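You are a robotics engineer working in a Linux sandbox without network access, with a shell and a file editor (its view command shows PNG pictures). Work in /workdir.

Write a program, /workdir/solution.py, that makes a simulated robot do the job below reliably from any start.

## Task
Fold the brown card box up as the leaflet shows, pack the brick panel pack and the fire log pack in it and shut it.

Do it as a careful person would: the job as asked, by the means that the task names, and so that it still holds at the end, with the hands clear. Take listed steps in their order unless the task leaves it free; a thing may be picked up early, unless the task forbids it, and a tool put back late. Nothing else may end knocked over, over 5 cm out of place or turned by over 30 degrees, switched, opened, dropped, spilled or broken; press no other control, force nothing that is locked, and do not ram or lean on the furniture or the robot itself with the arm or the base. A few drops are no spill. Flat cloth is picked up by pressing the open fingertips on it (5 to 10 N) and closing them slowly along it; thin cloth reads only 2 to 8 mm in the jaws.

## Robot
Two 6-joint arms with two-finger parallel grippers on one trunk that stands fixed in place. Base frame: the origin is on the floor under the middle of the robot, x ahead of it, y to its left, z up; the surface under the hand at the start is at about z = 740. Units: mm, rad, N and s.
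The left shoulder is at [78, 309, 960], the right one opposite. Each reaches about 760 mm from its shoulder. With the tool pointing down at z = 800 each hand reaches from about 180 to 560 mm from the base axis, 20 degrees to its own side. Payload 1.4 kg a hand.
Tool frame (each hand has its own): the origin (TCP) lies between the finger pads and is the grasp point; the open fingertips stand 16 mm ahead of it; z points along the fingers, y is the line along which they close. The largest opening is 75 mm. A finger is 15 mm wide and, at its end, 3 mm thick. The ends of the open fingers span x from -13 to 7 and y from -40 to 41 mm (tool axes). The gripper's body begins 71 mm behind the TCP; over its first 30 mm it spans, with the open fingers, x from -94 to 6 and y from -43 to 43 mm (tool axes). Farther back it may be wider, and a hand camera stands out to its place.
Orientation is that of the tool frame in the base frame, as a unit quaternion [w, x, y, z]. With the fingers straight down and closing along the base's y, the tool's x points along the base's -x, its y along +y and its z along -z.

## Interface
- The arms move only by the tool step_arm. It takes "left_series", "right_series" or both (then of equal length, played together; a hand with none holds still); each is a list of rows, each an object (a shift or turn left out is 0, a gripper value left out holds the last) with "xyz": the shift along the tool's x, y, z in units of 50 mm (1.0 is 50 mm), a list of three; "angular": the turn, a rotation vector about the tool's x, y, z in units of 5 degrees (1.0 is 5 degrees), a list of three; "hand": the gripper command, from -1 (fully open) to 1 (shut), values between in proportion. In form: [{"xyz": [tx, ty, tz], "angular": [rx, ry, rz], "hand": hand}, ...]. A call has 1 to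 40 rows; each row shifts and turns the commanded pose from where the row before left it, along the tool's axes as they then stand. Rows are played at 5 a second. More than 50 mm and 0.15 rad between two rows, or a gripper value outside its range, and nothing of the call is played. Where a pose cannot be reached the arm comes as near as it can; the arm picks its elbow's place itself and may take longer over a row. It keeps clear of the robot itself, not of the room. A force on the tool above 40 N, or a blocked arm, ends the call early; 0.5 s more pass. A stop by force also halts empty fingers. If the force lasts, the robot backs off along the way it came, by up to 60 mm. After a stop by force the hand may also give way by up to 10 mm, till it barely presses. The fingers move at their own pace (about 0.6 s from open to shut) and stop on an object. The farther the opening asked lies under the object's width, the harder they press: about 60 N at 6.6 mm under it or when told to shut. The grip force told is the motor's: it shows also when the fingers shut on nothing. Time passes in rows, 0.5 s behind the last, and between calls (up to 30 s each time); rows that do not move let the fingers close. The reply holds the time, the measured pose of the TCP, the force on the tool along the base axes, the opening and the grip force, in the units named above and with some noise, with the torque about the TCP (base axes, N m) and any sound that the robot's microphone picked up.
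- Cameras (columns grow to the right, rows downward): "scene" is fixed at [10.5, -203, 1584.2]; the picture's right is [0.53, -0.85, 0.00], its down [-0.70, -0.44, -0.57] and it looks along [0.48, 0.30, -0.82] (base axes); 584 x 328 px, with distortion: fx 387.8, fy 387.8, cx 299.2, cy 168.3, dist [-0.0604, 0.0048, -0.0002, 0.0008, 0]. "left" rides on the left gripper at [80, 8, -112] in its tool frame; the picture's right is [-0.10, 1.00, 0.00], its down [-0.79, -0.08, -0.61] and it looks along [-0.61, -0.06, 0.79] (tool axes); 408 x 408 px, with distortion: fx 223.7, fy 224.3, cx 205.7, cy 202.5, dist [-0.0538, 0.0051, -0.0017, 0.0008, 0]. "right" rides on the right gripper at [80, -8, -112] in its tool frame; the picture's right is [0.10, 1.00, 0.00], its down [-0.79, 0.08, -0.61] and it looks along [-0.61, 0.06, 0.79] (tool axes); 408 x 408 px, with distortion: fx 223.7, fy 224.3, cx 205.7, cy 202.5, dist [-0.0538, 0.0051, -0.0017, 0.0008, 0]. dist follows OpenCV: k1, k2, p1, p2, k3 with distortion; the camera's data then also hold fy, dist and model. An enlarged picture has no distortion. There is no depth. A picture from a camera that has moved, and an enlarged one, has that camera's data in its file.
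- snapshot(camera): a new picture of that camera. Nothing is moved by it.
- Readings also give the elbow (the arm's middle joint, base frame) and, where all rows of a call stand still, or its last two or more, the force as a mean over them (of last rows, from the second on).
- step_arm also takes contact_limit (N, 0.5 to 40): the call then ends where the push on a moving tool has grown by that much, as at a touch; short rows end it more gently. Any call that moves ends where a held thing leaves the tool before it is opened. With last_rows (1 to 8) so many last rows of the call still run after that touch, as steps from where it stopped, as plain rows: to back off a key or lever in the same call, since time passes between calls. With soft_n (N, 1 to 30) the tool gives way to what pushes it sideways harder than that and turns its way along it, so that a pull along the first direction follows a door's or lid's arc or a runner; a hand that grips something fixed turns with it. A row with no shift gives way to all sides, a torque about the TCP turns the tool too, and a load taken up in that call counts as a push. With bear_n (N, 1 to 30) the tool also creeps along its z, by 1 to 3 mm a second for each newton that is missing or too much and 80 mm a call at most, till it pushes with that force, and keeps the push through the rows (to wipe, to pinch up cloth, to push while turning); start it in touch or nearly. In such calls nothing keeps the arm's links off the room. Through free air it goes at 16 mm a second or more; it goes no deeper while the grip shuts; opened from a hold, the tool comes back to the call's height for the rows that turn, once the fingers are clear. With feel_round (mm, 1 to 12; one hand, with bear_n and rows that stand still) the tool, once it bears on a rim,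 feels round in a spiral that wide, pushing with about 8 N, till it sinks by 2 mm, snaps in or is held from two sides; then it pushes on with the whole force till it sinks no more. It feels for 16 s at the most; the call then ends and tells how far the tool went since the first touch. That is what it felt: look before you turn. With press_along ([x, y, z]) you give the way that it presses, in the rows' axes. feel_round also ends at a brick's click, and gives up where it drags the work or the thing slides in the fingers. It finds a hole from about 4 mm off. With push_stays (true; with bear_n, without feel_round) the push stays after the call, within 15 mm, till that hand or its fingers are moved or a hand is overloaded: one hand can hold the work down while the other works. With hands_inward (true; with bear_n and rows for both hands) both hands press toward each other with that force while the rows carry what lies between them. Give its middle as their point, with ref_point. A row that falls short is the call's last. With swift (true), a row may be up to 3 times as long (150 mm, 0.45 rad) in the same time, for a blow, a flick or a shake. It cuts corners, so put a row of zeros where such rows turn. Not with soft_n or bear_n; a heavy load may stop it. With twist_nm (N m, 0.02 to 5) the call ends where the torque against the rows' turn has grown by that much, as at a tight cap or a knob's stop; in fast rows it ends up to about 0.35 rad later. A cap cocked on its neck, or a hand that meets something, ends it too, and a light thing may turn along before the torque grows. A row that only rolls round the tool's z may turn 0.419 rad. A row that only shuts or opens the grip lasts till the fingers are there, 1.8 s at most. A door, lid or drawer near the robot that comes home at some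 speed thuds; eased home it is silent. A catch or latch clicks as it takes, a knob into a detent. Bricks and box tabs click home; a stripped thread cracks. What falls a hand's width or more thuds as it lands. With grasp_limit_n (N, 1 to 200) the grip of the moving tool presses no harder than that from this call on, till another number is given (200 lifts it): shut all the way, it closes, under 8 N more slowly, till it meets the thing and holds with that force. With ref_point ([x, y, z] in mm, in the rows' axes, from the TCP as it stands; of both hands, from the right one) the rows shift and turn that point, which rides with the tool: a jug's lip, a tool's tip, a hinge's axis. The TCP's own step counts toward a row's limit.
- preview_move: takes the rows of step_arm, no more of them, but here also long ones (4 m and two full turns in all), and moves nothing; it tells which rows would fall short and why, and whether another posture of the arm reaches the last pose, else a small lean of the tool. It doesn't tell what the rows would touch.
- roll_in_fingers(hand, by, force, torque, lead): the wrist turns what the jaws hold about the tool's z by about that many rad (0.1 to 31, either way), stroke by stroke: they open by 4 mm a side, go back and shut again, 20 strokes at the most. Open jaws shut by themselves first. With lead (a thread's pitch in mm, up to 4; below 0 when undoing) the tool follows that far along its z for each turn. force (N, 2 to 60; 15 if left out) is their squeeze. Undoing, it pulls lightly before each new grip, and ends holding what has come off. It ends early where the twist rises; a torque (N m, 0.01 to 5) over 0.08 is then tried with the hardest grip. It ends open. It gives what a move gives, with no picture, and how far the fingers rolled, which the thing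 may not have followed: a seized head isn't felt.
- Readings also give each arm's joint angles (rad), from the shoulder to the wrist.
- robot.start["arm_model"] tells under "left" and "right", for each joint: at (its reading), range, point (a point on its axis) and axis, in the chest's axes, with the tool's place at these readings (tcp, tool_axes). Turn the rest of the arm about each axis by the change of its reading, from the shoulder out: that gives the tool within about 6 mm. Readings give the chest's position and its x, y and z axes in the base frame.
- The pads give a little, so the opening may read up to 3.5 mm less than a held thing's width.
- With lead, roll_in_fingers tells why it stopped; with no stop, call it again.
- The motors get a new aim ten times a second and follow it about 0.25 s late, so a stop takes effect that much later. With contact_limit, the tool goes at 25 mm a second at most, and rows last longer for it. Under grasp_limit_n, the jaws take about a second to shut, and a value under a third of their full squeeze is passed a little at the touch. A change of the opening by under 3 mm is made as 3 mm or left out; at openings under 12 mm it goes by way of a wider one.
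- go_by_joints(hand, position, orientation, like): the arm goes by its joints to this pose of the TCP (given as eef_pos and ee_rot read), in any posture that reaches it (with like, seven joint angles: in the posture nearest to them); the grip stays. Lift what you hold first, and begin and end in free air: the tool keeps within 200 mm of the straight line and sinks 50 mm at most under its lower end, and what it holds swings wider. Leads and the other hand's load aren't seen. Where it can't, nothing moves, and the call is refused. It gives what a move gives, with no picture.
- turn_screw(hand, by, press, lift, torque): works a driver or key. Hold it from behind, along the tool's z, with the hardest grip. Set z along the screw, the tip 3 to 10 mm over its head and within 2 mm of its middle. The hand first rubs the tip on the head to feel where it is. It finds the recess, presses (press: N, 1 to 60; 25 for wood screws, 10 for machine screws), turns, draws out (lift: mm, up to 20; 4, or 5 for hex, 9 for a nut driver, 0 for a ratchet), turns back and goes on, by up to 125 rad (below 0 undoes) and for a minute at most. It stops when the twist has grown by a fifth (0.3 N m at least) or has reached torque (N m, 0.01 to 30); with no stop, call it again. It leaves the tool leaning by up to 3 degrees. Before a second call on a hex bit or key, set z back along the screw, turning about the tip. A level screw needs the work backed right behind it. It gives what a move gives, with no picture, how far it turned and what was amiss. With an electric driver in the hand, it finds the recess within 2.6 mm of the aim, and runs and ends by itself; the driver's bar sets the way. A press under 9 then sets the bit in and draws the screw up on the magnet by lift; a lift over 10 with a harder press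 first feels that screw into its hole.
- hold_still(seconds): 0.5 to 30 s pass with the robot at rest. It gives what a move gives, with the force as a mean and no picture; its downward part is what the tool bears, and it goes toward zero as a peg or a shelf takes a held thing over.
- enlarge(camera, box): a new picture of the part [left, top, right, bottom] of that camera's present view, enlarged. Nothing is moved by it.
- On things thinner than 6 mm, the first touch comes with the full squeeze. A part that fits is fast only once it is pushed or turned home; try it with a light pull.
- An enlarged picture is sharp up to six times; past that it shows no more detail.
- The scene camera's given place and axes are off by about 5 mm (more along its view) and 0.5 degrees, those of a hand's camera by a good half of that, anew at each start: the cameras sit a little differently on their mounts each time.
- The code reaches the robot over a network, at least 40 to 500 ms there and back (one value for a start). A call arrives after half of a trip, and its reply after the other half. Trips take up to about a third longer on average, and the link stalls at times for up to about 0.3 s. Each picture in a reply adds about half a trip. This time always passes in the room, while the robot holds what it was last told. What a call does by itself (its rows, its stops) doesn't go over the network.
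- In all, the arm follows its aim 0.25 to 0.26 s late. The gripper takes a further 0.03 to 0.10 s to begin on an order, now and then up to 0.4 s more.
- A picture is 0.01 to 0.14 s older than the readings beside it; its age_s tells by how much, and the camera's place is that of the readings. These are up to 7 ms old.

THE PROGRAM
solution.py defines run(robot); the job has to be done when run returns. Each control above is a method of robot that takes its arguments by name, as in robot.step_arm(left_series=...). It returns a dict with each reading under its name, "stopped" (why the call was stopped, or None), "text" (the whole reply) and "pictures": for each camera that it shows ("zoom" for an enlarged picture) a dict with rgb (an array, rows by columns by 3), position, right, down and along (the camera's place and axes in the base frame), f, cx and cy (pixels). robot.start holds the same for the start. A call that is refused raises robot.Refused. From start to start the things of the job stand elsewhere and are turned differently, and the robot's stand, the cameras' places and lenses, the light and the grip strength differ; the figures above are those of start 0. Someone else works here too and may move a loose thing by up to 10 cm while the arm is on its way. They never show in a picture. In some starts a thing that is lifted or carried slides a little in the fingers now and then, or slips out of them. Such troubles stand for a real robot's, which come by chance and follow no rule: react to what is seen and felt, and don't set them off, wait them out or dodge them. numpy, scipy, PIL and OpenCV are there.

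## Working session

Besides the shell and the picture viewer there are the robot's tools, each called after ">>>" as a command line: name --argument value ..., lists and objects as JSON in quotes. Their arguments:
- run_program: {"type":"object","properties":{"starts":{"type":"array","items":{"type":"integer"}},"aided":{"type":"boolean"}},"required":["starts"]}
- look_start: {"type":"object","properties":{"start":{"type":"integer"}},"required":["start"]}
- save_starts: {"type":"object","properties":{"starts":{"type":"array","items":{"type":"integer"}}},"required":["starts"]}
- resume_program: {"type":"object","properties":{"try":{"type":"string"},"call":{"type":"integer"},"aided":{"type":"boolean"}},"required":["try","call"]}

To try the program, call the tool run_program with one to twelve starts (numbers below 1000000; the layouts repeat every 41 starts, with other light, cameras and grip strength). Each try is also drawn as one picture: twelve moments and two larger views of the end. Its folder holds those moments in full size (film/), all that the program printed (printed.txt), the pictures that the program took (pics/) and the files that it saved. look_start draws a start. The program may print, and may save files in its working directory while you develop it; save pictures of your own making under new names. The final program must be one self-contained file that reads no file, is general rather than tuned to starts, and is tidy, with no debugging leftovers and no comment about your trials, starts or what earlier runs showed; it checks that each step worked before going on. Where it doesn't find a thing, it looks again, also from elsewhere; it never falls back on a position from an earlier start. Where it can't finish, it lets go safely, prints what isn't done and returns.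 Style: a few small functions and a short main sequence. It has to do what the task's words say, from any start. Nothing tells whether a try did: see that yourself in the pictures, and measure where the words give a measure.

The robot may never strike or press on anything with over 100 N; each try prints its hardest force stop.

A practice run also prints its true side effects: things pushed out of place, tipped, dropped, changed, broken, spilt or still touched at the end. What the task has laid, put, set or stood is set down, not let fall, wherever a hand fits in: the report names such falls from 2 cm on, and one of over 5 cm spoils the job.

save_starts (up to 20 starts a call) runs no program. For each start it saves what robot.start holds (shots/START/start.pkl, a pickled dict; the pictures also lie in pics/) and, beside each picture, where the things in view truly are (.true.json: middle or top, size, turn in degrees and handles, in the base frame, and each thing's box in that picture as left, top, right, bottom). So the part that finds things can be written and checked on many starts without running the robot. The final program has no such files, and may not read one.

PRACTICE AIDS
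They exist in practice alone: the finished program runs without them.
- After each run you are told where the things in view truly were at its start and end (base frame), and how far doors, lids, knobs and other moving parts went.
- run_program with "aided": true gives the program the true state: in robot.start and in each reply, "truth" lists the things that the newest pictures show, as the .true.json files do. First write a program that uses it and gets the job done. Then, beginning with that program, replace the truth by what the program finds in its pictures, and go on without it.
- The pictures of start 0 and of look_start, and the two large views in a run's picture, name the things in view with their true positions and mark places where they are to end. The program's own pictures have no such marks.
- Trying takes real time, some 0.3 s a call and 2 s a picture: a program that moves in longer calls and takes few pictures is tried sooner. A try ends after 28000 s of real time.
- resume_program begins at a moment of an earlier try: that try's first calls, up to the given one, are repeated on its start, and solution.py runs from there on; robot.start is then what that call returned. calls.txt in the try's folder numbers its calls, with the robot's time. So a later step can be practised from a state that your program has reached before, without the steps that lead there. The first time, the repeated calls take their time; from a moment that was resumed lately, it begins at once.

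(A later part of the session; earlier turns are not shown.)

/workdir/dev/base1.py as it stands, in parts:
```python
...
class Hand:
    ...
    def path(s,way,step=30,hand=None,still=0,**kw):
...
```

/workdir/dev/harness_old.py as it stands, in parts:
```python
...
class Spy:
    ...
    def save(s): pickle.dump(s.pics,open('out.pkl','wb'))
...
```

>>> run_program --starts '[20,21,22,23,24]' --aided false

```text
start 20: the program ran to its end; ended at 1931 s after 968 calls; force stops 0; side effects: none; picture: runs/102_start20/film.png
truly, at the start (base frame, mm): brown card box middle [469.0, 206.0, 741.0], turned -96.0 degrees; brick panel pack middle [378.0, -33.0, 748.0], turned 32.0 degrees; brown card box inside top [470.0, 205.0, 743.0], turned -96.0 degrees; fire log pack middle [625.0, 9.0, 748.0], turned 147.0 degrees; stair tread middle [532.0, -320.0, 773.0], turned 96.0 degrees; stair tread middle [533.0, -643.0, 773.0], turned -94.0 degrees; brass tie rod middle [555.0, -209.0, 836.0], turned 90.0 degrees; stair tread middle [596.0, -318.0, 773.0], turned 95.0 degrees; stair floor board middle [625.0, -480.0, 771.0], turned -90.0 degrees; stair tread middle [600.0, -638.0, 773.0], turned -86.0 degrees; stair tread middle [661.0, -321.0, 773.0], turned 90.0 degrees; brown card box left front ear middle [390.0, 317.0, 741.0], turned to -0.0 degrees (shut 90.0, open 0.0); brown card box inner wall middle [322.0, 222.0, 741.0], turned to -0.0 degrees (shut 90.0, open 0.0); stair tread middle [653.0, -207.0, 773.0], turned 84.0 degrees; brown card box wall top middle [351.0, 219.0, 741.0], turned to -0.0 degrees (shut 90.0, open 0.0); stair tread middle [724.0, -318.0, 773.0], turned 89.0 degrees
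truly, at the end (base frame, mm): brown card box wall top middle [365.0, -31.0, 792.0], turned to 90.9 degrees (shut 90.0, open 0.0); brown card box front wall middle [365.0, -34.0, 767.0], turned to 89.4 degrees (shut 90.0, open 0.0); brown card box inner wall middle [365.0, -27.0, 767.0], turned to 88.3 degrees (shut 90.0, open 0.0); brown card box lid flap middle [365.0, -22.0, 765.0], turned to 84.5 degrees (shut 90.0, open 0.0); brown card box lid middle [366.0, 37.0, 789.0], turned to 95.2 degrees (shut 90.0, open 0.0); brown card box left lid wing middle [295.0, 35.0, 771.0], turned to 93.7 degrees (shut 90.0, open 0.0); brown card box left side middle [289.0, 30.0, 767.0], turned to 89.7 degrees (shut 90.0, open 0.0); brass tie rod middle [555.0, -209.0, 836.0], turned 90.0 degrees; brown card box back wall middle [366.0, 95.0, 767.0], turned to 87.7 degrees (shut 90.0, open 0.0); brown card box right side middle [442.0, 30.0, 767.0], turned to 89.7 degrees (shut 90.0, open 0.0); stair tread middle [532.0, -320.0, 773.0], turned 96.0 degrees
truly, parts that move: brown card box left front ear turns from 90 (shut) to 0 (open) degrees: -0 at the start, -27.9 to 149.4 on the way, 89.6 at the end; brown card box inner wall turns from 90 (shut) to 0 (open) degrees: -0 at the start, -0 to 103.2 on the way, 88.3 at the end; brown card box wall top turns from 90 (shut) to 0 (open) degrees: -0 at the start, -0 to 98.5 on the way, 90.9 at the end; brown card box front wall turns from 90 (shut) to 0 (open) degrees: -0 at the start, -0.1 to 90.6 on the way, 89.4 at the end; brown card box right front ear turns from 90 (shut) to 0 (open) degrees: -0 at the start, -23.3 to 150.5 on the way, 89.6 at the end; brown card box right side turns from 90 (shut) to 0 (open) degrees: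 -0 at the start, -0 to 144.6 on the way, 89.7 at the end; brown card box left side turns from 90 (shut) to 0 (open) degrees: -0 at the start, -0 to 146.8 on the way, 89.7 at the end; brown card box right back ear turns from 90 (shut) to 0 (open) degrees: 0 at the start, -23.3 to 162.3 on the way, 89.5 at the end
The box is folded, packed and shut.

start 21: the program ran to its end; ended at 1950 s after 1029 calls; force stops 0; side effects: none; picture: runs/102_start21/film.png
truly, at the start (base frame, mm): brown card box middle [374.0, 146.0, 741.0], turned -86.0 degrees; brick panel pack middle [412.0, -118.0, 748.0], turned -153.0 degrees; brown card box inside top [376.0, 146.0, 743.0], turned -86.0 degrees; fire log pack middle [507.0, -2.0, 748.0], turned 180.0 degrees; brass tie rod middle [505.0, -208.0, 836.0], turned 90.0 degrees; brown card box front wall middle [285.0, 140.0, 741.0], turned to -0.0 degrees (shut 90.0, open 0.0); brown card box right front ear middle [292.0, 38.0, 741.0], turned to -0.0 degrees (shut 90.0, open 0.0); brown card box wall top middle [256.0, 138.0, 741.0], turned to -0.0 degrees (shut 90.0, open 0.0); brown card box right side middle [382.0, 44.0, 741.0], turned to -0.0 degrees (shut 90.0, open 0.0); brown card box inner wall middle [227.0, 136.0, 741.0], turned to -0.0 degrees (shut 90.0, open 0.0); brown card box left front ear middle [277.0, 241.0, 741.0], turned to -0.0 degrees (shut 90.0, open 0.0); brown card box left side middle [367.0, 248.0, 741.0], turned to -0.0 degrees (shut 90.0, open 0.0); brown card box right back ear middle [471.0, 51.0, 741.0], turned to 0.0 degrees (shut 90.0, open 0.0); brown card box back wall middle [464.0, 153.0, 741.0], turned to -0.0 degrees (shut 90.0, open 0.0); brown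 card box left back ear middle [456.0, 254.0, 741.0], turned to 0.0 degrees (shut 90.0, open 0.0); brown card box lid middle [548.0, 159.0, 741.0], turned to -0.0 degrees (shut 90.0, open 0.0)
truly, at the end (base frame, mm): brass tie rod middle [505.0, -208.0, 836.0], turned 90.0 degrees; brown card box wall top middle [376.0, -29.0, 792.0], turned to 93.4 degrees (shut 90.0, open 0.0); brown card box front wall middle [376.0, -33.0, 767.0], turned to 89.5 degrees (shut 90.0, open 0.0); brown card box inner wall middle [376.0, -26.0, 767.0], turned to 85.8 degrees (shut 90.0, open 0.0); brown card box lid flap middle [376.0, -21.0, 765.0], turned to 84.2 degrees (shut 90.0, open 0.0); brown card box lid middle [376.0, 39.0, 789.0], turned to 95.4 degrees (shut 90.0, open 0.0); brown card box left lid wing middle [304.0, 37.0, 770.0], turned to 90.7 degrees (shut 90.0, open 0.0); brown card box left side middle [299.0, 32.0, 767.0], turned to 89.8 degrees (shut 90.0, open 0.0); brown card box back wall middle [376.0, 97.0, 767.0], turned to 87.7 degrees (shut 90.0, open 0.0); brown card box right side middle [453.0, 31.0, 767.0], turned to 89.8 degrees (shut 90.0, open 0.0); stair tread middle [483.0, -320.0, 773.0], turned 96.0 degrees; stair tread middle [603.0, -207.0, 773.0], turned 84.0 degrees; stair tread middle [546.0, -318.0, 773.0], turned 95.0 degrees
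truly, parts that move: brown card box front wall turns from 90 (shut) to 0 (open) degrees: -0 at the start, -0 to 90.7 on the way, 89.5 at the end; brown card box right front ear turns from 90 (shut) to 0 (open) degrees: -0 at the start, -19.1 to 149 on the way, 89.6 at the end; brown card box wall top turns from 90 (shut) to 0 (open) degrees: -0 at the start, -0 to 98.7 on the way, 93.4 at the end; brown card box right side turns from 90 (shut) to 0 (open) degrees: -0 at the start, -0 to 143.1 on the way, 89.8 at the end; brown card box inner wall turns from 90 (shut) to 0 (open) degrees: -0 at the start, -0 to 99.1 on the way, 85.8 at the end; brown card box left front ear turns from 90 (shut) to 0 (open) degrees: -0 at the start, -26.9 to 150.1 on the way, 89.6 at the end; brown card box left side turns from 90 (shut) to 0 (open) degrees: -0 at the start, -0 to 145.9 on the way, 89.8 at the end; brown card box right back ear turns from 90 (shut) to 0 (open) degrees: 0 at the start, -19.1 to 158.9 on the way, 89.5 at the end
the finger slipped off the left wing
The box is folded, packed and shut.

start 22: the program ran to its end; ended at 1852 s after 908 calls; force stops 0; side effects: none; picture: runs/102_start22/film.png
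truly, at the start (base frame, mm): brown card box middle [452.0, 189.0, 741.0], turned -123.0 degrees; brick panel pack middle [395.0, -56.0, 748.0], turned 162.0 degrees; brown card box inside top [453.0, 188.0, 743.0], turned -123.0 degrees; fire log pack middle [528.0, -72.0, 748.0], turned -158.0 degrees; brown card box inner wall middle [329.0, 269.0, 741.0], turned to -0.0 degrees (shut 90.0, open 0.0); stair tread middle [533.0, -320.0, 773.0], turned 96.0 degrees; brown card box left front ear middle [432.0, 323.0, 741.0], turned to -0.0 degrees (shut 90.0, open 0.0); brown card box wall top middle [352.0, 253.0, 741.0], turned to -0.0 degrees (shut 90.0, open 0.0); brass tie rod middle [555.0, -208.0, 836.0], turned 90.0 degrees; brown card box front wall middle [377.0, 238.0, 741.0], turned to -0.0 degrees (shut 90.0, open 0.0); stair tread middle [534.0, -642.0, 773.0], turned -94.0 degrees; stair tread middle [596.0, -318.0, 773.0], turned 95.0 degrees; stair floor board middle [625.0, -480.0, 771.0], turned -90.0 degrees; brown card box left side middle [508.0, 274.0, 741.0], turned to -0.0 degrees (shut 90.0, open 0.0); brown card box right front ear middle [321.0, 152.0, 741.0], turned to -0.0 degrees (shut 90.0, open 0.0); stair tread middle [600.0, -638.0, 773.0], turned -85.0 degrees
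truly, at the end (base frame, mm): brown card box wall top middle [369.0, -38.0, 793.0], turned to 89.3 degrees (shut 90.0, open 0.0); brown card box front wall middle [369.0, -41.0, 767.0], turned to 89.4 degrees (shut 90.0, open 0.0); brown card box inner wall middle [369.0, -34.0, 767.0], turned to 89.9 degrees (shut 90.0, open 0.0); brown card box lid middle [368.0, 30.0, 790.0], turned to 94.4 degrees (shut 90.0, open 0.0); brown card box left lid wing middle [296.0, 27.0, 771.0], turned to 90.4 degrees (shut 90.0, open 0.0); brown card box left side middle [292.0, 23.0, 767.0], turned to 89.7 degrees (shut 90.0, open 0.0); brass tie rod middle [555.0, -208.0, 836.0], turned 90.0 degrees; brown card box back wall middle [368.0, 88.0, 767.0], turned to 88.5 degrees (shut 90.0, open 0.0); brown card box right side middle [445.0, 24.0, 767.0], turned to 89.7 degrees (shut 90.0, open 0.0); stair tread middle [533.0, -320.0, 773.0], turned 96.0 degrees
truly, parts that move: brown card box inner wall turns from 90 (shut) to 0 (open) degrees: -0 at the start, -0 to 110 on the way, 89.9 at the end; brown card box left front ear turns from 90 (shut) to 0 (open) degrees: -0 at the start, -26 to 149.9 on the way, 89.6 at the end; brown card box wall top turns from 90 (shut) to 0 (open) degrees: -0 at the start, -0 to 98.4 on the way, 89.3 at the end; brown card box front wall turns from 90 (shut) to 0 (open) degrees: -0 at the start, -0.1 to 90.6 on the way, 89.4 at the end; brown card box left side turns from 90 (shut) to 0 (open) degrees: -0 at the start, -0 to 145.6 on the way, 89.7 at the end; brown card box right front ear turns from 90 (shut) to 0 (open) degrees: -0 at the start, -27.6 to 149.5 on the way, 89.6 at the end; brown card box right side turns from 90 (shut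) to 0 (open) degrees: -0 at the start, -0 to 146.1 on the way, 89.7 at the end; brown card box right back ear turns from 90 (shut) to 0 (open) degrees: 0 at the start, -27.5 to 165.5 on the way, 89.5 at the end
The box is folded, packed and shut.

start 23: the program ran to its end; ended at 1896 s after 927 calls; force stops 0; side effects: none; picture: runs/102_start23/film.png
truly, at the start (base frame, mm): brown card box middle [291.0, -30.0, 741.0], turned -81.0 degrees; brick panel pack middle [497.0, -174.0, 748.0], turned 173.0 degrees; brown card box inside top [293.0, -30.0, 743.0], turned -81.0 degrees; fire log pack middle [621.0, -60.0, 748.0], turned 44.0 degrees; brass tie rod middle [455.0, -258.0, 836.0], turned 90.0 degrees; brown card box left side middle [275.0, 71.0, 741.0], turned to -0.0 degrees (shut 90.0, open 0.0); brown card box left front ear middle [186.0, 57.0, 741.0], turned to -0.0 degrees (shut 90.0, open 0.0); brown card box front wall middle [202.0, -44.0, 741.0], turned to -0.0 degrees (shut 90.0, open 0.0); brown card box left back ear middle [363.0, 84.0, 741.0], turned to 0.0 degrees (shut 90.0, open 0.0); brown card box right side middle [307.0, -131.0, 741.0], turned to -0.0 degrees (shut 90.0, open 0.0); brown card box wall top middle [174.0, -49.0, 741.0], turned to -0.0 degrees (shut 90.0, open 0.0); brown card box back wall middle [380.0, -16.0, 741.0], turned to -0.0 degrees (shut 90.0, open 0.0); brown card box right front ear middle [218.0, -145.0, 741.0], turned to -0.0 degrees (shut 90.0, open 0.0); brown card box inner wall middle [146.0, -53.0, 741.0], turned to -0.0 degrees (shut 90.0, open 0.0); brown card box right back ear middle [395.0, -117.0, 741.0], turned to 0.0 degrees (shut 90.0, open 0.0); brown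 card box left lid wing middle [452.0, 87.0, 741.0], turned to 0.0 degrees (shut 90.0, open 0.0)
truly, at the end (base frame, mm): brown card box middle [351.0, -21.0, 741.0], turned 1.0 degrees; brass tie rod middle [455.0, -258.0, 836.0], turned 90.0 degrees; brown card box wall top middle [352.0, -82.0, 792.0], turned to 90.7 degrees (shut 90.0, open 0.0); brown card box front wall middle [352.0, -85.0, 767.0], turned to 89.4 degrees (shut 90.0, open 0.0); brown card box inner wall middle [352.0, -78.0, 767.0], turned to 88.5 degrees (shut 90.0, open 0.0); brown card box lid flap middle [352.0, -74.0, 765.0], turned to 84.3 degrees (shut 90.0, open 0.0); brown card box lid middle [351.0, -14.0, 789.0], turned to 95.4 degrees (shut 90.0, open 0.0); brown card box back wall middle [350.0, 44.0, 767.0], turned to 87.8 degrees (shut 90.0, open 0.0); brown card box left lid wing middle [282.0, -17.0, 770.0], turned to 98.3 degrees (shut 90.0, open 0.0); brown card box left side middle [275.0, -22.0, 767.0], turned to 89.8 degrees (shut 90.0, open 0.0); brown card box right side middle [428.0, -20.0, 767.0], turned to 89.9 degrees (shut 90.0, open 0.0); stair tread middle [433.0, -370.0, 773.0], turned 96.0 degrees; stair tread middle [553.0, -257.0, 773.0], turned 84.0 degrees; stair tread middle [496.0, -368.0, 773.0], turned 95.0 degrees; stair tread middle [561.0, -371.0, 773.0], turned 90.0 degrees
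truly, parts that move: brown card box left side turns from 90 (shut) to 0 (open) degrees: -0 at the start, -0 to 146.1 on the way, 89.8 at the end; brown card box left front ear turns from 90 (shut) to 0 (open) degrees: -0 at the start, -27.5 to 150 on the way, 89.6 at the end; brown card box front wall turns from 90 (shut) to 0 (open) degrees: -0 at the start, -0.1 to 90.7 on the way, 89.4 at the end; brown card box left back ear turns from 90 (shut) to 0 (open) degrees: 0 at the start, -27.4 to 159.2 on the way, 89.5 at the end; brown card box right side turns from 90 (shut) to 0 (open) degrees: -0 at the start, -0 to 144.1 on the way, 89.9 at the end; brown card box wall top turns from 90 (shut) to 0 (open) degrees: -0 at the start, -0 to 98.7 on the way, 90.7 at the end; brown card box back wall turns from 90 (shut) to 0 (open) degrees: -0 at the start, -1.1 to 90.7 on the way, 87.8 at the end; brown card box right front ear turns from 90 (shut) to 0 (open) degrees: -0 at the start, -22 to 149.9 on the way, 89.6 at the end
the finger slipped off the left wing
The box is folded, packed and shut.

start 24: the program ran to its end; ended at 1762 s after 951 calls; force stops 0; side effects: none; picture: runs/102_start24/film.png
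truly, at the start (base frame, mm): brown card box middle [380.0, 93.0, 741.0], turned -76.0 degrees; brick panel pack middle [531.0, -173.0, 748.0], turned 138.0 degrees; brown card box inside top [382.0, 93.0, 743.0], turned -76.0 degrees; fire log pack middle [674.0, -190.0, 748.0], turned -43.0 degrees; brown card box left front ear middle [268.0, 170.0, 741.0], turned to -0.0 degrees (shut 90.0, open 0.0); brown card box front wall middle [293.0, 71.0, 741.0], turned to -0.0 degrees (shut 90.0, open 0.0); brown card box wall top middle [265.0, 64.0, 741.0], turned to -0.0 degrees (shut 90.0, open 0.0); brown card box left side middle [356.0, 192.0, 741.0], turned to -0.0 degrees (shut 90.0, open 0.0); brown card box inner wall middle [238.0, 57.0, 741.0], turned to -0.0 degrees (shut 90.0, open 0.0); brown card box right front ear middle [318.0, -28.0, 741.0], turned to -0.0 degrees (shut 90.0, open 0.0); brown card box left back ear middle [442.0, 214.0, 741.0], turned to 0.0 degrees (shut 90.0, open 0.0); brown card box back wall middle [468.0, 115.0, 741.0], turned to -0.0 degrees (shut 90.0, open 0.0); brown card box right side middle [405.0, -6.0, 741.0], turned to -0.0 degrees (shut 90.0, open 0.0); brass tie rod middle [505.0, -309.0, 836.0], turned 90.0 degrees; stair tread middle [482.0, -420.0, 773.0], turned 96.0 degrees; brown card box right back ear middle [492.0, 16.0, 741.0], turned to 0.0 degrees (shut 90.0, open 0.0)
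truly, at the end (base frame, mm): brown card box wall top middle [361.0, -129.0, 793.0], turned to 90.5 degrees (shut 90.0, open 0.0); brown card box front wall middle [361.0, -133.0, 767.0], turned to 89.4 degrees (shut 90.0, open 0.0); brown card box lid middle [361.0, -62.0, 789.0], turned to 94.7 degrees (shut 90.0, open 0.0); brown card box inner wall middle [361.0, -126.0, 767.0], turned to 88.7 degrees (shut 90.0, open 0.0); brown card box lid flap middle [361.0, -121.0, 765.0], turned to 85.0 degrees (shut 90.0, open 0.0); brown card box left lid wing middle [290.0, -64.0, 771.0], turned to 91.8 degrees (shut 90.0, open 0.0); brown card box left side middle [285.0, -68.0, 767.0], turned to 89.7 degrees (shut 90.0, open 0.0); brass tie rod middle [505.0, -309.0, 836.0], turned 90.0 degrees; brown card box right side middle [438.0, -68.0, 767.0], turned to 89.7 degrees (shut 90.0, open 0.0); brown card box back wall middle [361.0, -3.0, 767.0], turned to 88.2 degrees (shut 90.0, open 0.0); stair tread middle [482.0, -420.0, 773.0], turned 96.0 degrees; stair tread middle [603.0, -307.0, 773.0], turned 84.0 degrees
truly, parts that move: brown card box left front ear turns from 90 (shut) to 0 (open) degrees: -0 at the start, -27.9 to 150.1 on the way, 89.6 at the end; brown card box front wall turns from 90 (shut) to 0 (open) degrees: -0 at the start, -0.1 to 90.6 on the way, 89.4 at the end; brown card box wall top turns from 90 (shut) to 0 (open) degrees: -0 at the start, -0 to 98.2 on the way, 90.5 at the end; brown card box left side turns from 90 (shut) to 0 (open) degrees: -0 at the start, -0 to 146.9 on the way, 89.7 at the end; brown card box inner wall turns from 90 (shut) to 0 (open) degrees: -0 at the start, -0 to 106.9 on the way, 88.7 at the end; brown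 card box right front ear turns from 90 (shut) to 0 (open) degrees: -0 at the start, -24.8 to 149.9 on the way, 89.6 at the end; brown card box left back ear turns from 90 (shut) to 0 (open) degrees: 0 at the start, -27.9 to 159.3 on the way, 90.2 at the end; brown card box back wall turns from 90 (shut) to 0 (open) degrees: -0 at the start, -1.5 to 90.7 on the way, 88.2 at the end
the finger slipped off the left wing
The box is folded, packed and shut.
```

View /workdir/runs/102_start20/film.png

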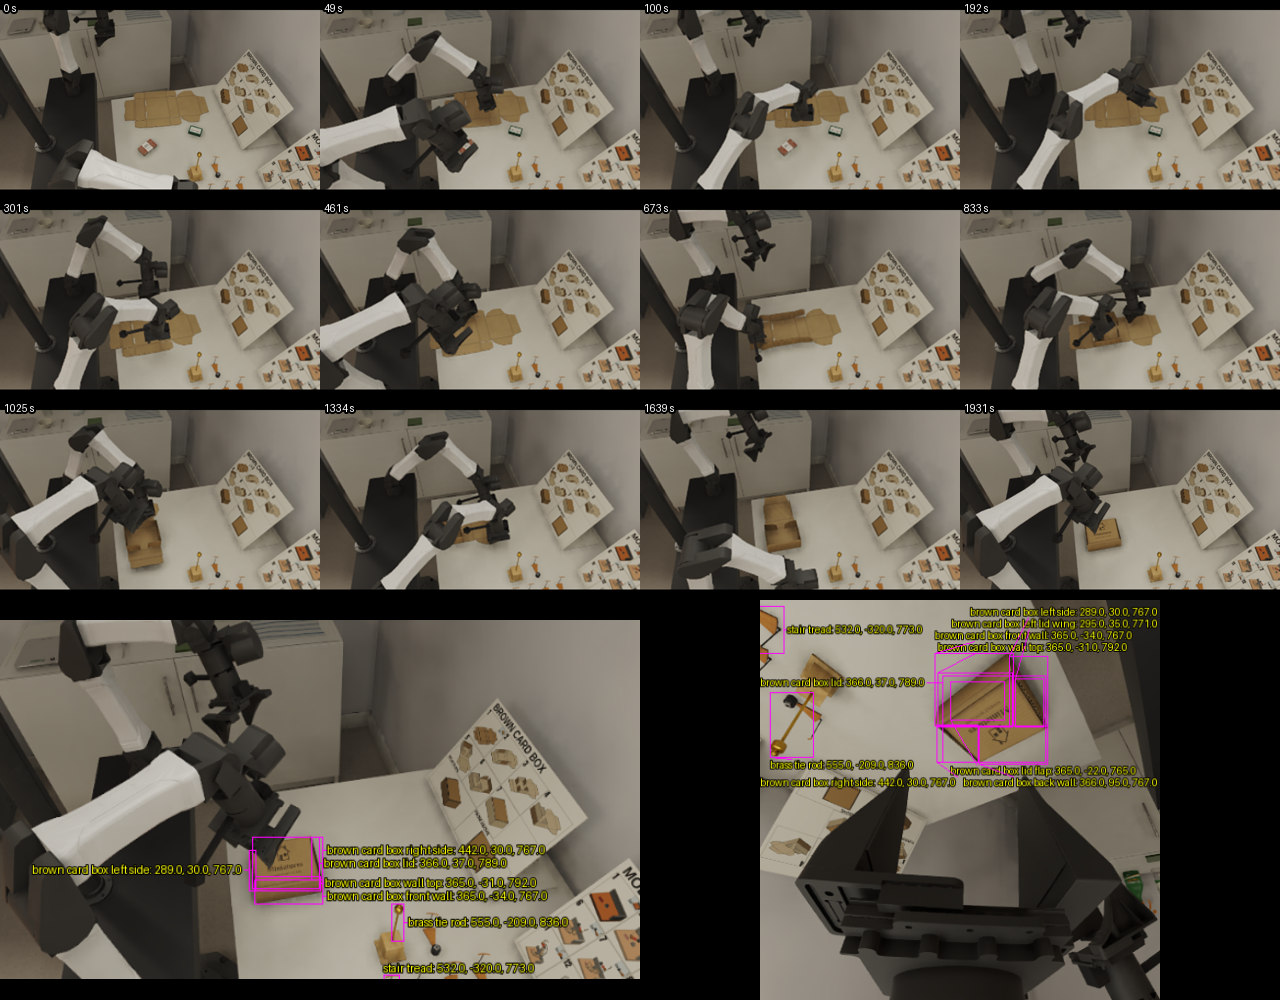

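```bash
cd /workdir; ls runs/102_start20 runs/102_start20/film; ls runs/102_start20/pics | tail -30; cat runs/102_start2*/printed.txt
```

```text
runs/102_start20:
calls.txt
film
film.png
pics
printed.txt
solution.py

runs/102_start20/film:
00_0s.png
01_49s.png
02_100s.png
03_192s.png
04_301s.png
05_461s.png
06_673s.png
07_833s.png
08_1025s.png
09_1334s.png
10_1639s.png
11_1931s.png
798_right.json
798_right.png
819_left.json
819_left.png
820_right.json
820_right.png
882_left.json
882_left.png
883_right.json
883_right.png
893_right.json
893_right.png
912_left.json
912_left.png
913_right.json
913_right.png
922_right.json
922_right.png
931_right.json
931_right.png
957_left.json
957_left.png
958_right.json
958_right.png
967_right.json
967_right.png
992_left.json
992_left.png
993_right.json
993_right.png
The box is folded, packed and shut.
the finger slipped off the left wing
The box is folded, packed and shut.
The box is folded, packed and shut.
the finger slipped off the left wing
The box is folded, packed and shut.
the finger slipped off the left wing
The box is folded, packed and shut.
```

```bash
cd /workdir; cat > dev/inbox.py <<'PY'
import sys,glob,os,re
from PIL import Image, ImageDraw
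rows=[]
for d in sorted(glob.glob(f'runs/{sys.argv[1]}_start*')):
    ps=sorted((int(os.path.basename(p).split('_')[0]),p) for p in glob.glob(d+'/pics/*.png'))
    lefts={n for n,p in ps if 'left' in p}
    lone=[(n,p) for n,p in ps if 'right' in p and n-1 not in lefts]
    rows.append((d,lone[-1],ps[-1]))
W=408
im=Image.new('RGB',(W*len(rows),W*2))
for i,(d,a,b) in enumerate(rows):
    for j,(n,p) in enumerate((a,b)):
        im.paste(Image.open(p).convert('RGB'),(W*i,W*j)); ImageDraw.Draw(im).text((W*i+4,W*j+4),f'{d[5:]} {n}',fill='yellow')
im.save(f'/tmp/inbox_{sys.argv[1]}.png')
PY
python3 dev/inbox.py 102
```

```text
(no output)
```

View /tmp/inbox_102.png

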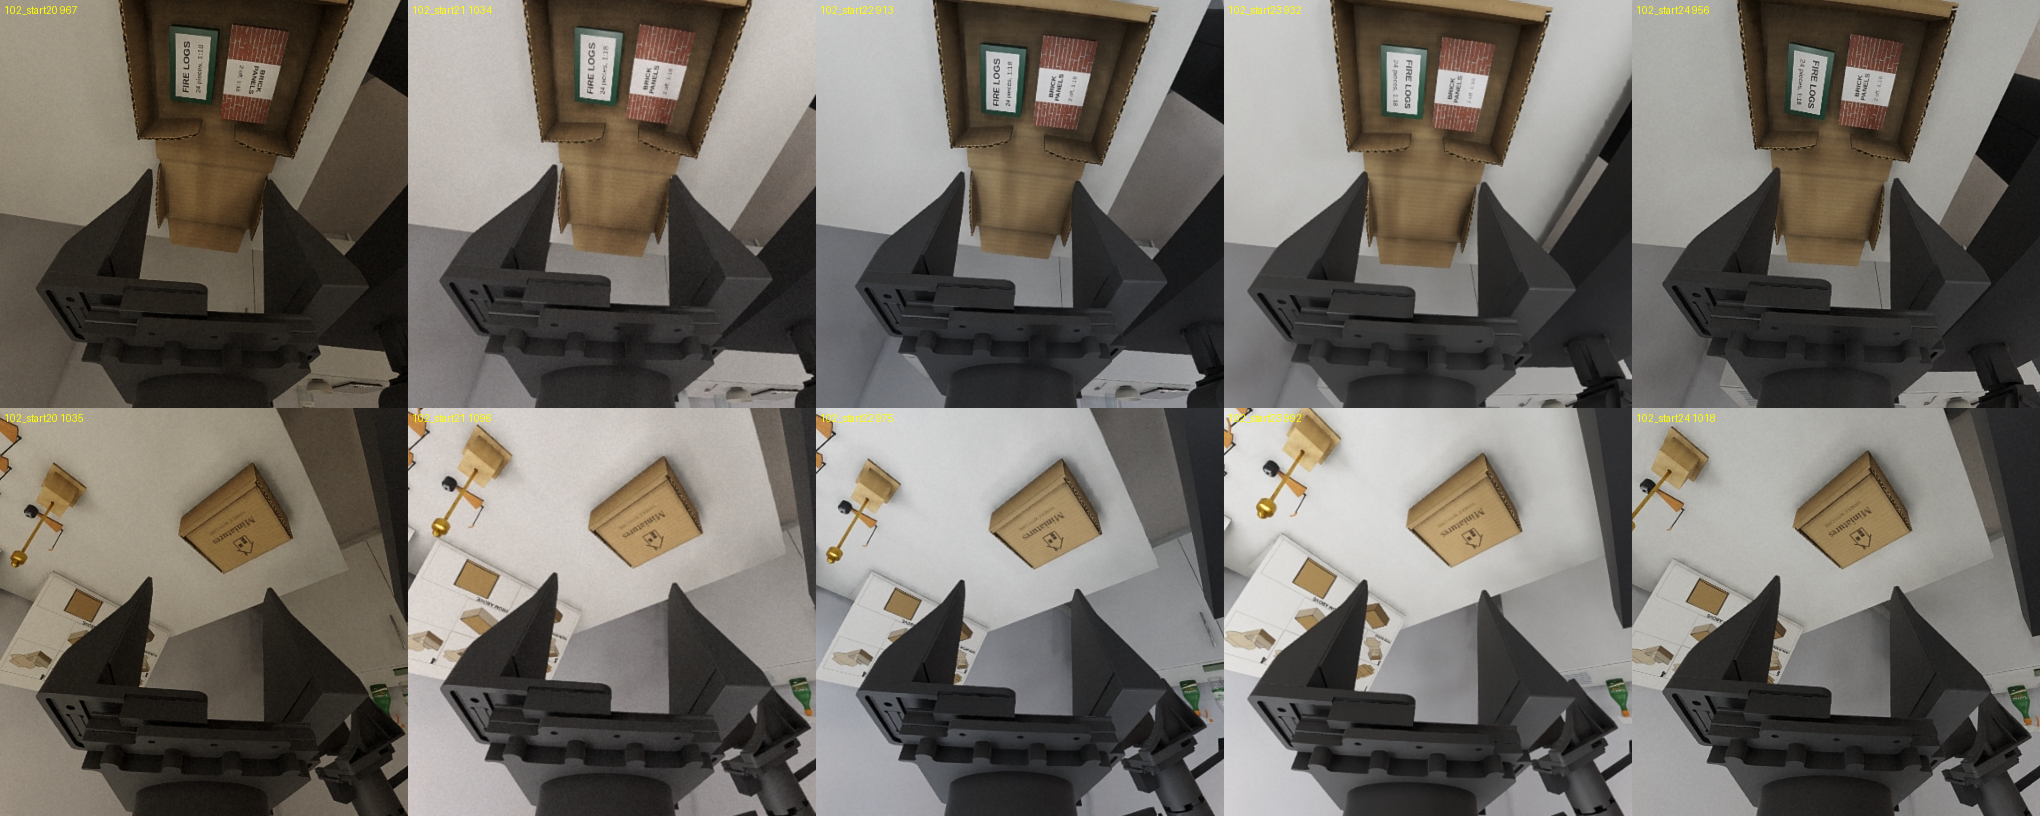

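>>> run_program --starts '[25,26,27,28,29]' --aided false

```text
start 25: the program ran to its end; ended at 1729 s after 983 calls; force stops 0; side effects: none; picture: runs/103_start25/film.png
truly, at the start (base frame, mm): brown card box middle [409.0, 211.0, 741.0], turned -96.0 degrees; brick panel pack middle [402.0, -32.0, 748.0], turned -173.0 degrees; brown card box inside top [410.0, 211.0, 743.0], turned -96.0 degrees; fire log pack middle [577.0, -41.0, 748.0], turned 72.0 degrees; brass tie rod middle [455.0, -159.0, 836.0], turned 90.0 degrees; brown card box front wall middle [319.0, 221.0, 741.0], turned to -0.0 degrees (shut 90.0, open 0.0); brown card box wall top middle [291.0, 224.0, 741.0], turned to -0.0 degrees (shut 90.0, open 0.0); brown card box inner wall middle [262.0, 227.0, 741.0], turned to -0.0 degrees (shut 90.0, open 0.0); brown card box left front ear middle [330.0, 322.0, 741.0], turned to -0.0 degrees (shut 90.0, open 0.0); brown card box right front ear middle [308.0, 120.0, 741.0], turned to -0.0 degrees (shut 90.0, open 0.0); brown card box left side middle [420.0, 313.0, 741.0], turned to -0.0 degrees (shut 90.0, open 0.0); brown card box right side middle [397.0, 110.0, 741.0], turned to -0.0 degrees (shut 90.0, open 0.0); brown card box back wall middle [498.0, 202.0, 741.0], turned to -0.0 degrees (shut 90.0, open 0.0); stair tread middle [432.0, -270.0, 773.0], turned 96.0 degrees; brown card box left back ear middle [508.0, 303.0, 741.0], turned to 0.0 degrees (shut 90.0, open 0.0); stair tread middle [553.0, -157.0, 773.0], turned 84.0 degrees
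truly, at the end (base frame, mm): brown card box inside top [360.0, 30.0, 743.0], turned 0.0 degrees; brass tie rod middle [457.0, -162.0, 836.0], turned 87.0 degrees; brown card box wall top middle [360.0, -32.0, 793.0], turned to 90.5 degrees (shut 90.0, open 0.0); brown card box front wall middle [360.0, -36.0, 767.0], turned to 89.4 degrees (shut 90.0, open 0.0); brown card box inner wall middle [360.0, -29.0, 767.0], turned to 88.7 degrees (shut 90.0, open 0.0); brown card box lid flap middle [360.0, -24.0, 765.0], turned to 84.2 degrees (shut 90.0, open 0.0); brown card box lid middle [360.0, 36.0, 789.0], turned to 95.4 degrees (shut 90.0, open 0.0); brown card box left lid wing middle [289.0, 33.0, 770.0], turned to 93.7 degrees (shut 90.0, open 0.0); brown card box left side middle [283.0, 28.0, 767.0], turned to 89.8 degrees (shut 90.0, open 0.0); brown card box back wall middle [359.0, 94.0, 767.0], turned to 87.8 degrees (shut 90.0, open 0.0); brown card box right side middle [437.0, 29.0, 767.0], turned to 89.8 degrees (shut 90.0, open 0.0); stair tread middle [432.0, -270.0, 773.0], turned 96.0 degrees; stair tread middle [553.0, -157.0, 773.0], turned 84.0 degrees; stair tread middle [496.0, -268.0, 773.0], turned 95.0 degrees; stair tread middle [561.0, -271.0, 773.0], turned 90.0 degrees
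truly, parts that move: brown card box front wall turns from 90 (shut) to 0 (open) degrees: -0 at the start, -0.1 to 90.6 on the way, 89.4 at the end; brown card box wall top turns from 90 (shut) to 0 (open) degrees: -0 at the start, -0 to 98.5 on the way, 90.5 at the end; brown card box inner wall turns from 90 (shut) to 0 (open) degrees: -0 at the start, -0 to 102.3 on the way, 88.7 at the end; brown card box left front ear turns from 90 (shut) to 0 (open) degrees: -0 at the start, -27.1 to 148.4 on the way, 89.6 at the end; brown card box right front ear turns from 90 (shut) to 0 (open) degrees: -0 at the start, -25.4 to 149.1 on the way, 89.6 at the end; brown card box left side turns from 90 (shut) to 0 (open) degrees: -0 at the start, -0 to 146 on the way, 89.8 at the end; brown card box right side turns from 90 (shut) to 0 (open) degrees: -0 at the start, -0 to 145.4 on the way, 89.8 at the end; brown card box back wall turns from 90 (shut) to 0 (open) degrees: -0 at the start, -2.6 to 90.7 on the way, 87.8 at the end
a move was stopped: out of reach
a move was stopped: out of reach
a move was stopped: out of reach
the finger slipped off the right wing
The box is folded, packed and shut.

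start 26: the program ran to its end; ended at 2110 s after 1078 calls; force stops 0; side effects: none; picture: runs/103_start26/film.png
truly, at the start (base frame, mm): brown card box middle [421.0, 118.0, 741.0], turned -71.0 degrees; brick panel pack middle [434.0, -129.0, 748.0], turned 31.0 degrees; brown card box inside top [422.0, 119.0, 743.0], turned -71.0 degrees; fire log pack middle [593.0, -88.0, 748.0], turned 128.0 degrees; brass tie rod middle [505.0, -259.0, 836.0], turned 90.0 degrees; brown card box left front ear middle [303.0, 186.0, 741.0], turned to -0.0 degrees (shut 90.0, open 0.0); brown card box front wall middle [336.0, 89.0, 741.0], turned to -0.0 degrees (shut 90.0, open 0.0); brown card box wall top middle [308.0, 80.0, 741.0], turned to -0.0 degrees (shut 90.0, open 0.0); brown card box inner wall middle [281.0, 71.0, 741.0], turned to -0.0 degrees (shut 90.0, open 0.0); brown card box left side middle [388.0, 215.0, 741.0], turned to -0.0 degrees (shut 90.0, open 0.0); brown card box right front ear middle [368.0, -8.0, 741.0], turned to -0.0 degrees (shut 90.0, open 0.0); brown card box right side middle [454.0, 21.0, 741.0], turned to -0.0 degrees (shut 90.0, open 0.0); brown card box left back ear middle [473.0, 243.0, 741.0], turned to 0.0 degrees (shut 90.0, open 0.0); brown card box back wall middle [506.0, 147.0, 741.0], turned to -0.0 degrees (shut 90.0, open 0.0); stair tread middle [482.0, -370.0, 773.0], turned 96.0 degrees; stair tread middle [603.0, -257.0, 773.0], turned 84.0 degrees
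truly, at the end (base frame, mm): brass tie rod middle [505.0, -259.0, 836.0], turned 90.0 degrees; brown card box wall top middle [386.0, -73.0, 792.0], turned to 91.7 degrees (shut 90.0, open 0.0); brown card box front wall middle [386.0, -77.0, 767.0], turned to 89.4 degrees (shut 90.0, open 0.0); brown card box inner wall middle [386.0, -70.0, 767.0], turned to 87.5 degrees (shut 90.0, open 0.0); brown card box lid flap middle [386.0, -65.0, 766.0], turned to 84.9 degrees (shut 90.0, open 0.0); brown card box lid middle [387.0, -5.0, 790.0], turned to 94.8 degrees (shut 90.0, open 0.0); brown card box left lid wing middle [315.0, -7.0, 771.0], turned to 91.3 degrees (shut 90.0, open 0.0); brown card box left side middle [310.0, -12.0, 767.0], turned to 89.7 degrees (shut 90.0, open 0.0); brown card box back wall middle [387.0, 53.0, 767.0], turned to 87.7 degrees (shut 90.0, open 0.0); brown card box right side middle [463.0, -13.0, 767.0], turned to 89.7 degrees (shut 90.0, open 0.0); stair tread middle [482.0, -370.0, 773.0], turned 96.0 degrees; stair tread middle [603.0, -257.0, 773.0], turned 84.0 degrees; stair tread middle [546.0, -368.0, 773.0], turned 95.0 degrees
truly, parts that move: brown card box left front ear turns from 90 (shut) to 0 (open) degrees: -0 at the start, -22.7 to 149.9 on the way, 89.6 at the end; brown card box front wall turns from 90 (shut) to 0 (open) degrees: -0 at the start, -0 to 90.7 on the way, 89.4 at the end; brown card box wall top turns from 90 (shut) to 0 (open) degrees: -0 at the start, -0 to 98.7 on the way, 91.7 at the end; brown card box inner wall turns from 90 (shut) to 0 (open) degrees: -0 at the start, -0.2 to 103.3 on the way, 87.5 at the end; brown card box left side turns from 90 (shut) to 0 (open) degrees: -0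 at the start, -0 to 144.4 on the way, 89.7 at the end; brown card box right front ear turns from 90 (shut) to 0 (open) degrees: -0 at the start, -18.9 to 150.2 on the way, 89.6 at the end; brown card box right side turns from 90 (shut) to 0 (open) degrees: -0 at the start, -0 to 143 on the way, 89.7 at the end; brown card box left back ear turns from 90 (shut) to 0 (open) degrees: 0 at the start, -22.7 to 158.5 on the way, 89.9 at the end
The box is folded, packed and shut.

start 27: the program ran to its end; ended at 1978 s after 1025 calls; force stops 0; side effects: none; picture: runs/103_start27/film.png
truly, at the start (base frame, mm): brown card box middle [412.0, 93.0, 741.0], turned -96.0 degrees; brick panel pack middle [512.0, -131.0, 748.0], turned 21.0 degrees; brown card box inside top [414.0, 93.0, 743.0], turned -96.0 degrees; fire log pack middle [639.0, -119.0, 748.0], turned -113.0 degrees; brown card box left front ear middle [332.0, 203.0, 741.0], turned to -0.0 degrees (shut 90.0, open 0.0); brown card box left side middle [422.0, 194.0, 741.0], turned to -0.0 degrees (shut 90.0, open 0.0); brown card box front wall middle [323.0, 101.0, 741.0], turned to -0.0 degrees (shut 90.0, open 0.0); brown card box wall top middle [294.0, 104.0, 741.0], turned to -0.0 degrees (shut 90.0, open 0.0); brown card box inner wall middle [265.0, 107.0, 741.0], turned to -0.0 degrees (shut 90.0, open 0.0); stair tread middle [483.0, -420.0, 773.0], turned 96.0 degrees; brass tie rod middle [505.0, -308.0, 836.0], turned 90.0 degrees; brown card box left back ear middle [511.0, 186.0, 741.0], turned to 0.0 degrees (shut 90.0, open 0.0); brown card box back wall middle [501.0, 84.0, 741.0], turned to -0.0 degrees (shut 90.0, open 0.0); brown card box right front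 ear middle [312.0, 0.0, 741.0], turned to -0.0 degrees (shut 90.0, open 0.0); stair tread middle [546.0, -418.0, 773.0], turned 95.0 degrees; brown card box right side middle [402.0, -9.0, 741.0], turned to -0.0 degrees (shut 90.0, open 0.0)
truly, at the end (base frame, mm): brown card box wall top middle [377.0, -125.0, 792.0], turned to 90.7 degrees (shut 90.0, open 0.0); brown card box front wall middle [377.0, -128.0, 767.0], turned to 89.4 degrees (shut 90.0, open 0.0); brass tie rod middle [505.0, -308.0, 836.0], turned 90.0 degrees; brown card box inner wall middle [378.0, -121.0, 767.0], turned to 88.5 degrees (shut 90.0, open 0.0); brown card box lid middle [379.0, -57.0, 790.0], turned to 94.6 degrees (shut 90.0, open 0.0); brown card box lid flap middle [378.0, -117.0, 766.0], turned to 85.1 degrees (shut 90.0, open 0.0); brown card box left lid wing middle [309.0, -58.0, 771.0], turned to 96.2 degrees (shut 90.0, open 0.0); brown card box left side middle [302.0, -63.0, 767.0], turned to 89.8 degrees (shut 90.0, open 0.0); brown card box right side middle [455.0, -66.0, 767.0], turned to 89.7 degrees (shut 90.0, open 0.0); brown card box back wall middle [380.0, 1.0, 767.0], turned to 88.1 degrees (shut 90.0, open 0.0); stair tread middle [603.0, -307.0, 773.0], turned 84.0 degrees
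truly, parts that move: brown card box left front ear turns from 90 (shut) to 0 (open) degrees: -0 at the start, -25.4 to 149.5 on the way, 89.6 at the end; brown card box left side turns from 90 (shut) to 0 (open) degrees: -0 at the start, -0 to 145.3 on the way, 89.8 at the end; brown card box front wall turns from 90 (shut) to 0 (open) degrees: -0 at the start, -0.1 to 90.6 on the way, 89.4 at the end; brown card box wall top turns from 90 (shut) to 0 (open) degrees: -0 at the start, -0 to 98.6 on the way, 90.7 at the end; brown card box inner wall turns from 90 (shut) to 0 (open) degrees: -0 at the start, -0 to 101 on the way, 88.5 at the end; brown card box left back ear turns from 90 (shut) to 0 (open) degrees: 0 at the start, -25.3 to 165.3 on the way, 90.8 at the end; brown card box back wall turns from 90 (shut) to 0 (open) degrees: -0 at the start, -2.1 to 90.8 on the way, 88.1 at the end; brown card box right front ear turns from 90 (shut) to 0 (open) degrees: -0 at the start, -22.5 to 149.8 on the way, 89.6 at the end
The box is folded, packed and shut.

start 28: the program ran to its end; ended at 1832 s after 994 calls; force stops 0; side effects: none; picture: runs/103_start28/film.png
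truly, at the start (base frame, mm): brown card box middle [494.0, 78.0, 741.0], turned -62.0 degrees; brick panel pack middle [517.0, -207.0, 748.0], turned 29.0 degrees; brown card box inside top [495.0, 79.0, 743.0], turned -62.0 degrees; fire log pack middle [715.0, -162.0, 748.0], turned 40.0 degrees; stair tread middle [582.0, -420.0, 773.0], turned 96.0 degrees; brass tie rod middle [605.0, -309.0, 836.0], turned 90.0 degrees; stair tread middle [646.0, -418.0, 773.0], turned 95.0 degrees; brown card box left back ear middle [525.0, 210.0, 741.0], turned to 0.0 degrees (shut 90.0, open 0.0); brown card box left side middle [446.0, 168.0, 741.0], turned to -0.0 degrees (shut 90.0, open 0.0); stair floor board middle [675.0, -580.0, 771.0], turned -90.0 degrees; brown card box left lid wing middle [608.0, 241.0, 741.0], turned to 0.0 degrees (shut 90.0, open 0.0); brown card box left front ear middle [366.0, 127.0, 741.0], turned to -0.0 degrees (shut 90.0, open 0.0)
truly, at the end (base frame, mm): brown card box inside top [375.0, -70.0, 743.0], turned -1.0 degrees; brown card box wall top middle [374.0, -133.0, 793.0], turned to 90.2 degrees (shut 90.0, open 0.0); brown card box lid middle [375.0, -65.0, 789.0], turned to 95.1 degrees (shut 90.0, open 0.0); brown card box front wall middle [374.0, -136.0, 767.0], turned to 89.4 degrees (shut 90.0, open 0.0); brown card box inner wall middle [374.0, -129.0, 767.0], turned to 89.0 degrees (shut 90.0, open 0.0); brown card box lid flap middle [374.0, -125.0, 765.0], turned to 84.6 degrees (shut 90.0, open 0.0); brown card box left lid wing middle [306.0, -66.0, 771.0], turned to 98.4 degrees (shut 90.0, open 0.0); brown card box left side middle [298.0, -71.0, 767.0], turned to 89.8 degrees (shut 90.0, open 0.0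); brown card box right side middle [451.0, -73.0, 767.0], turned to 90.2 degrees (shut 90.0, open 0.0); brown card box back wall middle [376.0, -7.0, 767.0], turned to 87.8 degrees (shut 90.0, open 0.0); brass tie rod middle [605.0, -309.0, 836.0], turned 90.0 degrees
truly, parts that move: brown card box left back ear turns from 90 (shut) to 0 (open) degrees: 0 at the start, -21.5 to 164.7 on the way, 90.6 at the end; brown card box left side turns from 90 (shut) to 0 (open) degrees: -0 at the start, -0 to 144 on the way, 89.8 at the end; brown card box left lid wing turns from 90 (shut) to 0 (open) degrees: 0 at the start, 0 to 166 on the way, 98.4 at the end; brown card box left front ear turns from 90 (shut) to 0 (open) degrees: -0 at the start, -21.5 to 149.9 on the way, 89.6 at the end; brown card box inner wall turns from 90 (shut) to 0 (open) degrees: -0 at the start, -0.2 to 108 on the way, 89 at the end; brown card box right front ear turns from 90 (shut) to 0 (open) degrees: -0 at the start, -22.8 to 149.7 on the way, 89.6 at the end; brown card box wall top turns from 90 (shut) to 0 (open) degrees: -0 at the start, -0 to 98.7 on the way, 90.2 at the end; brown card box front wall turns from 90 (shut) to 0 (open) degrees: -0 at the start, -0 to 90.6 on the way, 89.4 at the end
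The box is folded, packed and shut.

start 29: the program ran to its end; ended at 1707 s after 953 calls; force stops 0; side effects: none; picture: runs/103_start29/film.png
truly, at the start (base frame, mm): brown card box middle [338.0, 145.0, 741.0], turned -88.0 degrees; brick panel pack middle [465.0, -107.0, 748.0], turned -44.0 degrees; brown card box inside top [339.0, 145.0, 743.0], turned -88.0 degrees; fire log pack middle [577.0, -105.0, 748.0], turned -3.0 degrees; brown card box front wall middle [248.0, 141.0, 741.0], turned to -0.0 degrees (shut 90.0, open 0.0); brown card box wall top middle [219.0, 140.0, 741.0], turned to -0.0 degrees (shut 90.0, open 0.0); brass tie rod middle [455.0, -258.0, 836.0], turned 90.0 degrees; brown card box right side middle [342.0, 43.0, 741.0], turned to -0.0 degrees (shut 90.0, open 0.0); brown card box right front ear middle [252.0, 39.0, 741.0], turned to -0.0 degrees (shut 90.0, open 0.0); brown card box left side middle [333.0, 247.0, 741.0], turned to -0.0 degrees (shut 90.0, open 0.0); brown card box inner wall middle [191.0, 139.0, 741.0], turned to -0.0 degrees (shut 90.0, open 0.0); brown card box back wall middle [427.0, 148.0, 741.0], turned to -0.0 degrees (shut 90.0, open 0.0); brown card box left front ear middle [243.0, 243.0, 741.0], turned to -0.0 degrees (shut 90.0, open 0.0); brown card box right back ear middle [431.0, 47.0, 741.0], turned to 0.0 degrees (shut 90.0, open 0.0); brown card box left back ear middle [423.0, 250.0, 741.0], turned to 0.0 degrees (shut 90.0, open 0.0); brown card box lid middle [512.0, 152.0, 741.0], turned to -0.0 degrees (shut 90.0, open 0.0)
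truly, at the end (base frame, mm): brass tie rod middle [455.0, -258.0, 836.0], turned 90.0 degrees; brown card box wall top middle [358.0, -80.0, 793.0], turned to 90.1 degrees (shut 90.0, open 0.0); brown card box front wall middle [358.0, -83.0, 767.0], turned to 89.4 degrees (shut 90.0, open 0.0); brown card box inner wall middle [358.0, -76.0, 767.0], turned to 89.1 degrees (shut 90.0, open 0.0); brown card box lid flap middle [358.0, -72.0, 765.0], turned to 85.0 degrees (shut 90.0, open 0.0); brown card box lid middle [359.0, -12.0, 789.0], turned to 94.8 degrees (shut 90.0, open 0.0); brown card box left lid wing middle [288.0, -13.0, 770.0], turned to 93.1 degrees (shut 90.0, open 0.0); brown card box left side middle [282.0, -18.0, 767.0], turned to 89.8 degrees (shut 90.0, open 0.0); brown card box back wall middle [359.0, 46.0, 767.0], turned to 88.2 degrees (shut 90.0, open 0.0); brown card box right side middle [435.0, -20.0, 767.0], turned to 89.7 degrees (shut 90.0, open 0.0); stair tread middle [433.0, -370.0, 773.0], turned 96.0 degrees; stair tread middle [553.0, -257.0, 773.0], turned 84.0 degrees; stair tread middle [496.0, -368.0, 773.0], turned 95.0 degrees; stair tread middle [561.0, -371.0, 773.0], turned 90.0 degrees
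truly, parts that move: brown card box front wall turns from 90 (shut) to 0 (open) degrees: -0 at the start, -0.1 to 90.8 on the way, 89.4 at the end; brown card box wall top turns from 90 (shut) to 0 (open) degrees: -0 at the start, -0 to 98.6 on the way, 90.1 at the end; brown card box right side turns from 90 (shut) to 0 (open) degrees: -0 at the start, -0 to 143.3 on the way, 89.7 at the end; brown card box right front ear turns from 90 (shut) to 0 (open) degrees: -0 at the start, -19.7 to 150.3 on the way, 89.6 at the end; brown card box left side turns from 90 (shut) to 0 (open) degrees: -0 at the start, -0 to 144.9 on the way, 89.8 at the end; brown card box inner wall turns from 90 (shut) to 0 (open) degrees: -0 at the start, -0 to 106.9 on the way, 89.1 at the end; brown card box back wall turns from 90 (shut) to 0 (open) degrees: -0 at the start, -0.8 to 90.7 on the way, 88.2 at the end; brown card box left front ear turns from 90 (shut) to 0 (open) degrees: -0 at the start, -24.2 to 149.8 on the way, 89.6 at the end
the finger slipped off the left wing
The box is folded, packed and shut.
```

```bash
cd /workdir; python3 dev/inbox.py 103; head -5 runs/103_start25/calls.txt; grep -n -i "go_by_joints" runs/103_start25/calls.txt | cut -c1-160; grep -n -i "reach" runs/103_start25/calls.txt | cut -c1-260
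```

```text
1 3.2 s step_arm
2 6.1 s step_arm
3 7.3 s hold_still
4 7.4 s snapshot
5 7.5 s snapshot
434:434 758.3 s go_by_joints
438:438 764.4 s go_by_joints
695:695 1215.1 s go_by_joints
699:699 1221.6 s go_by_joints
```

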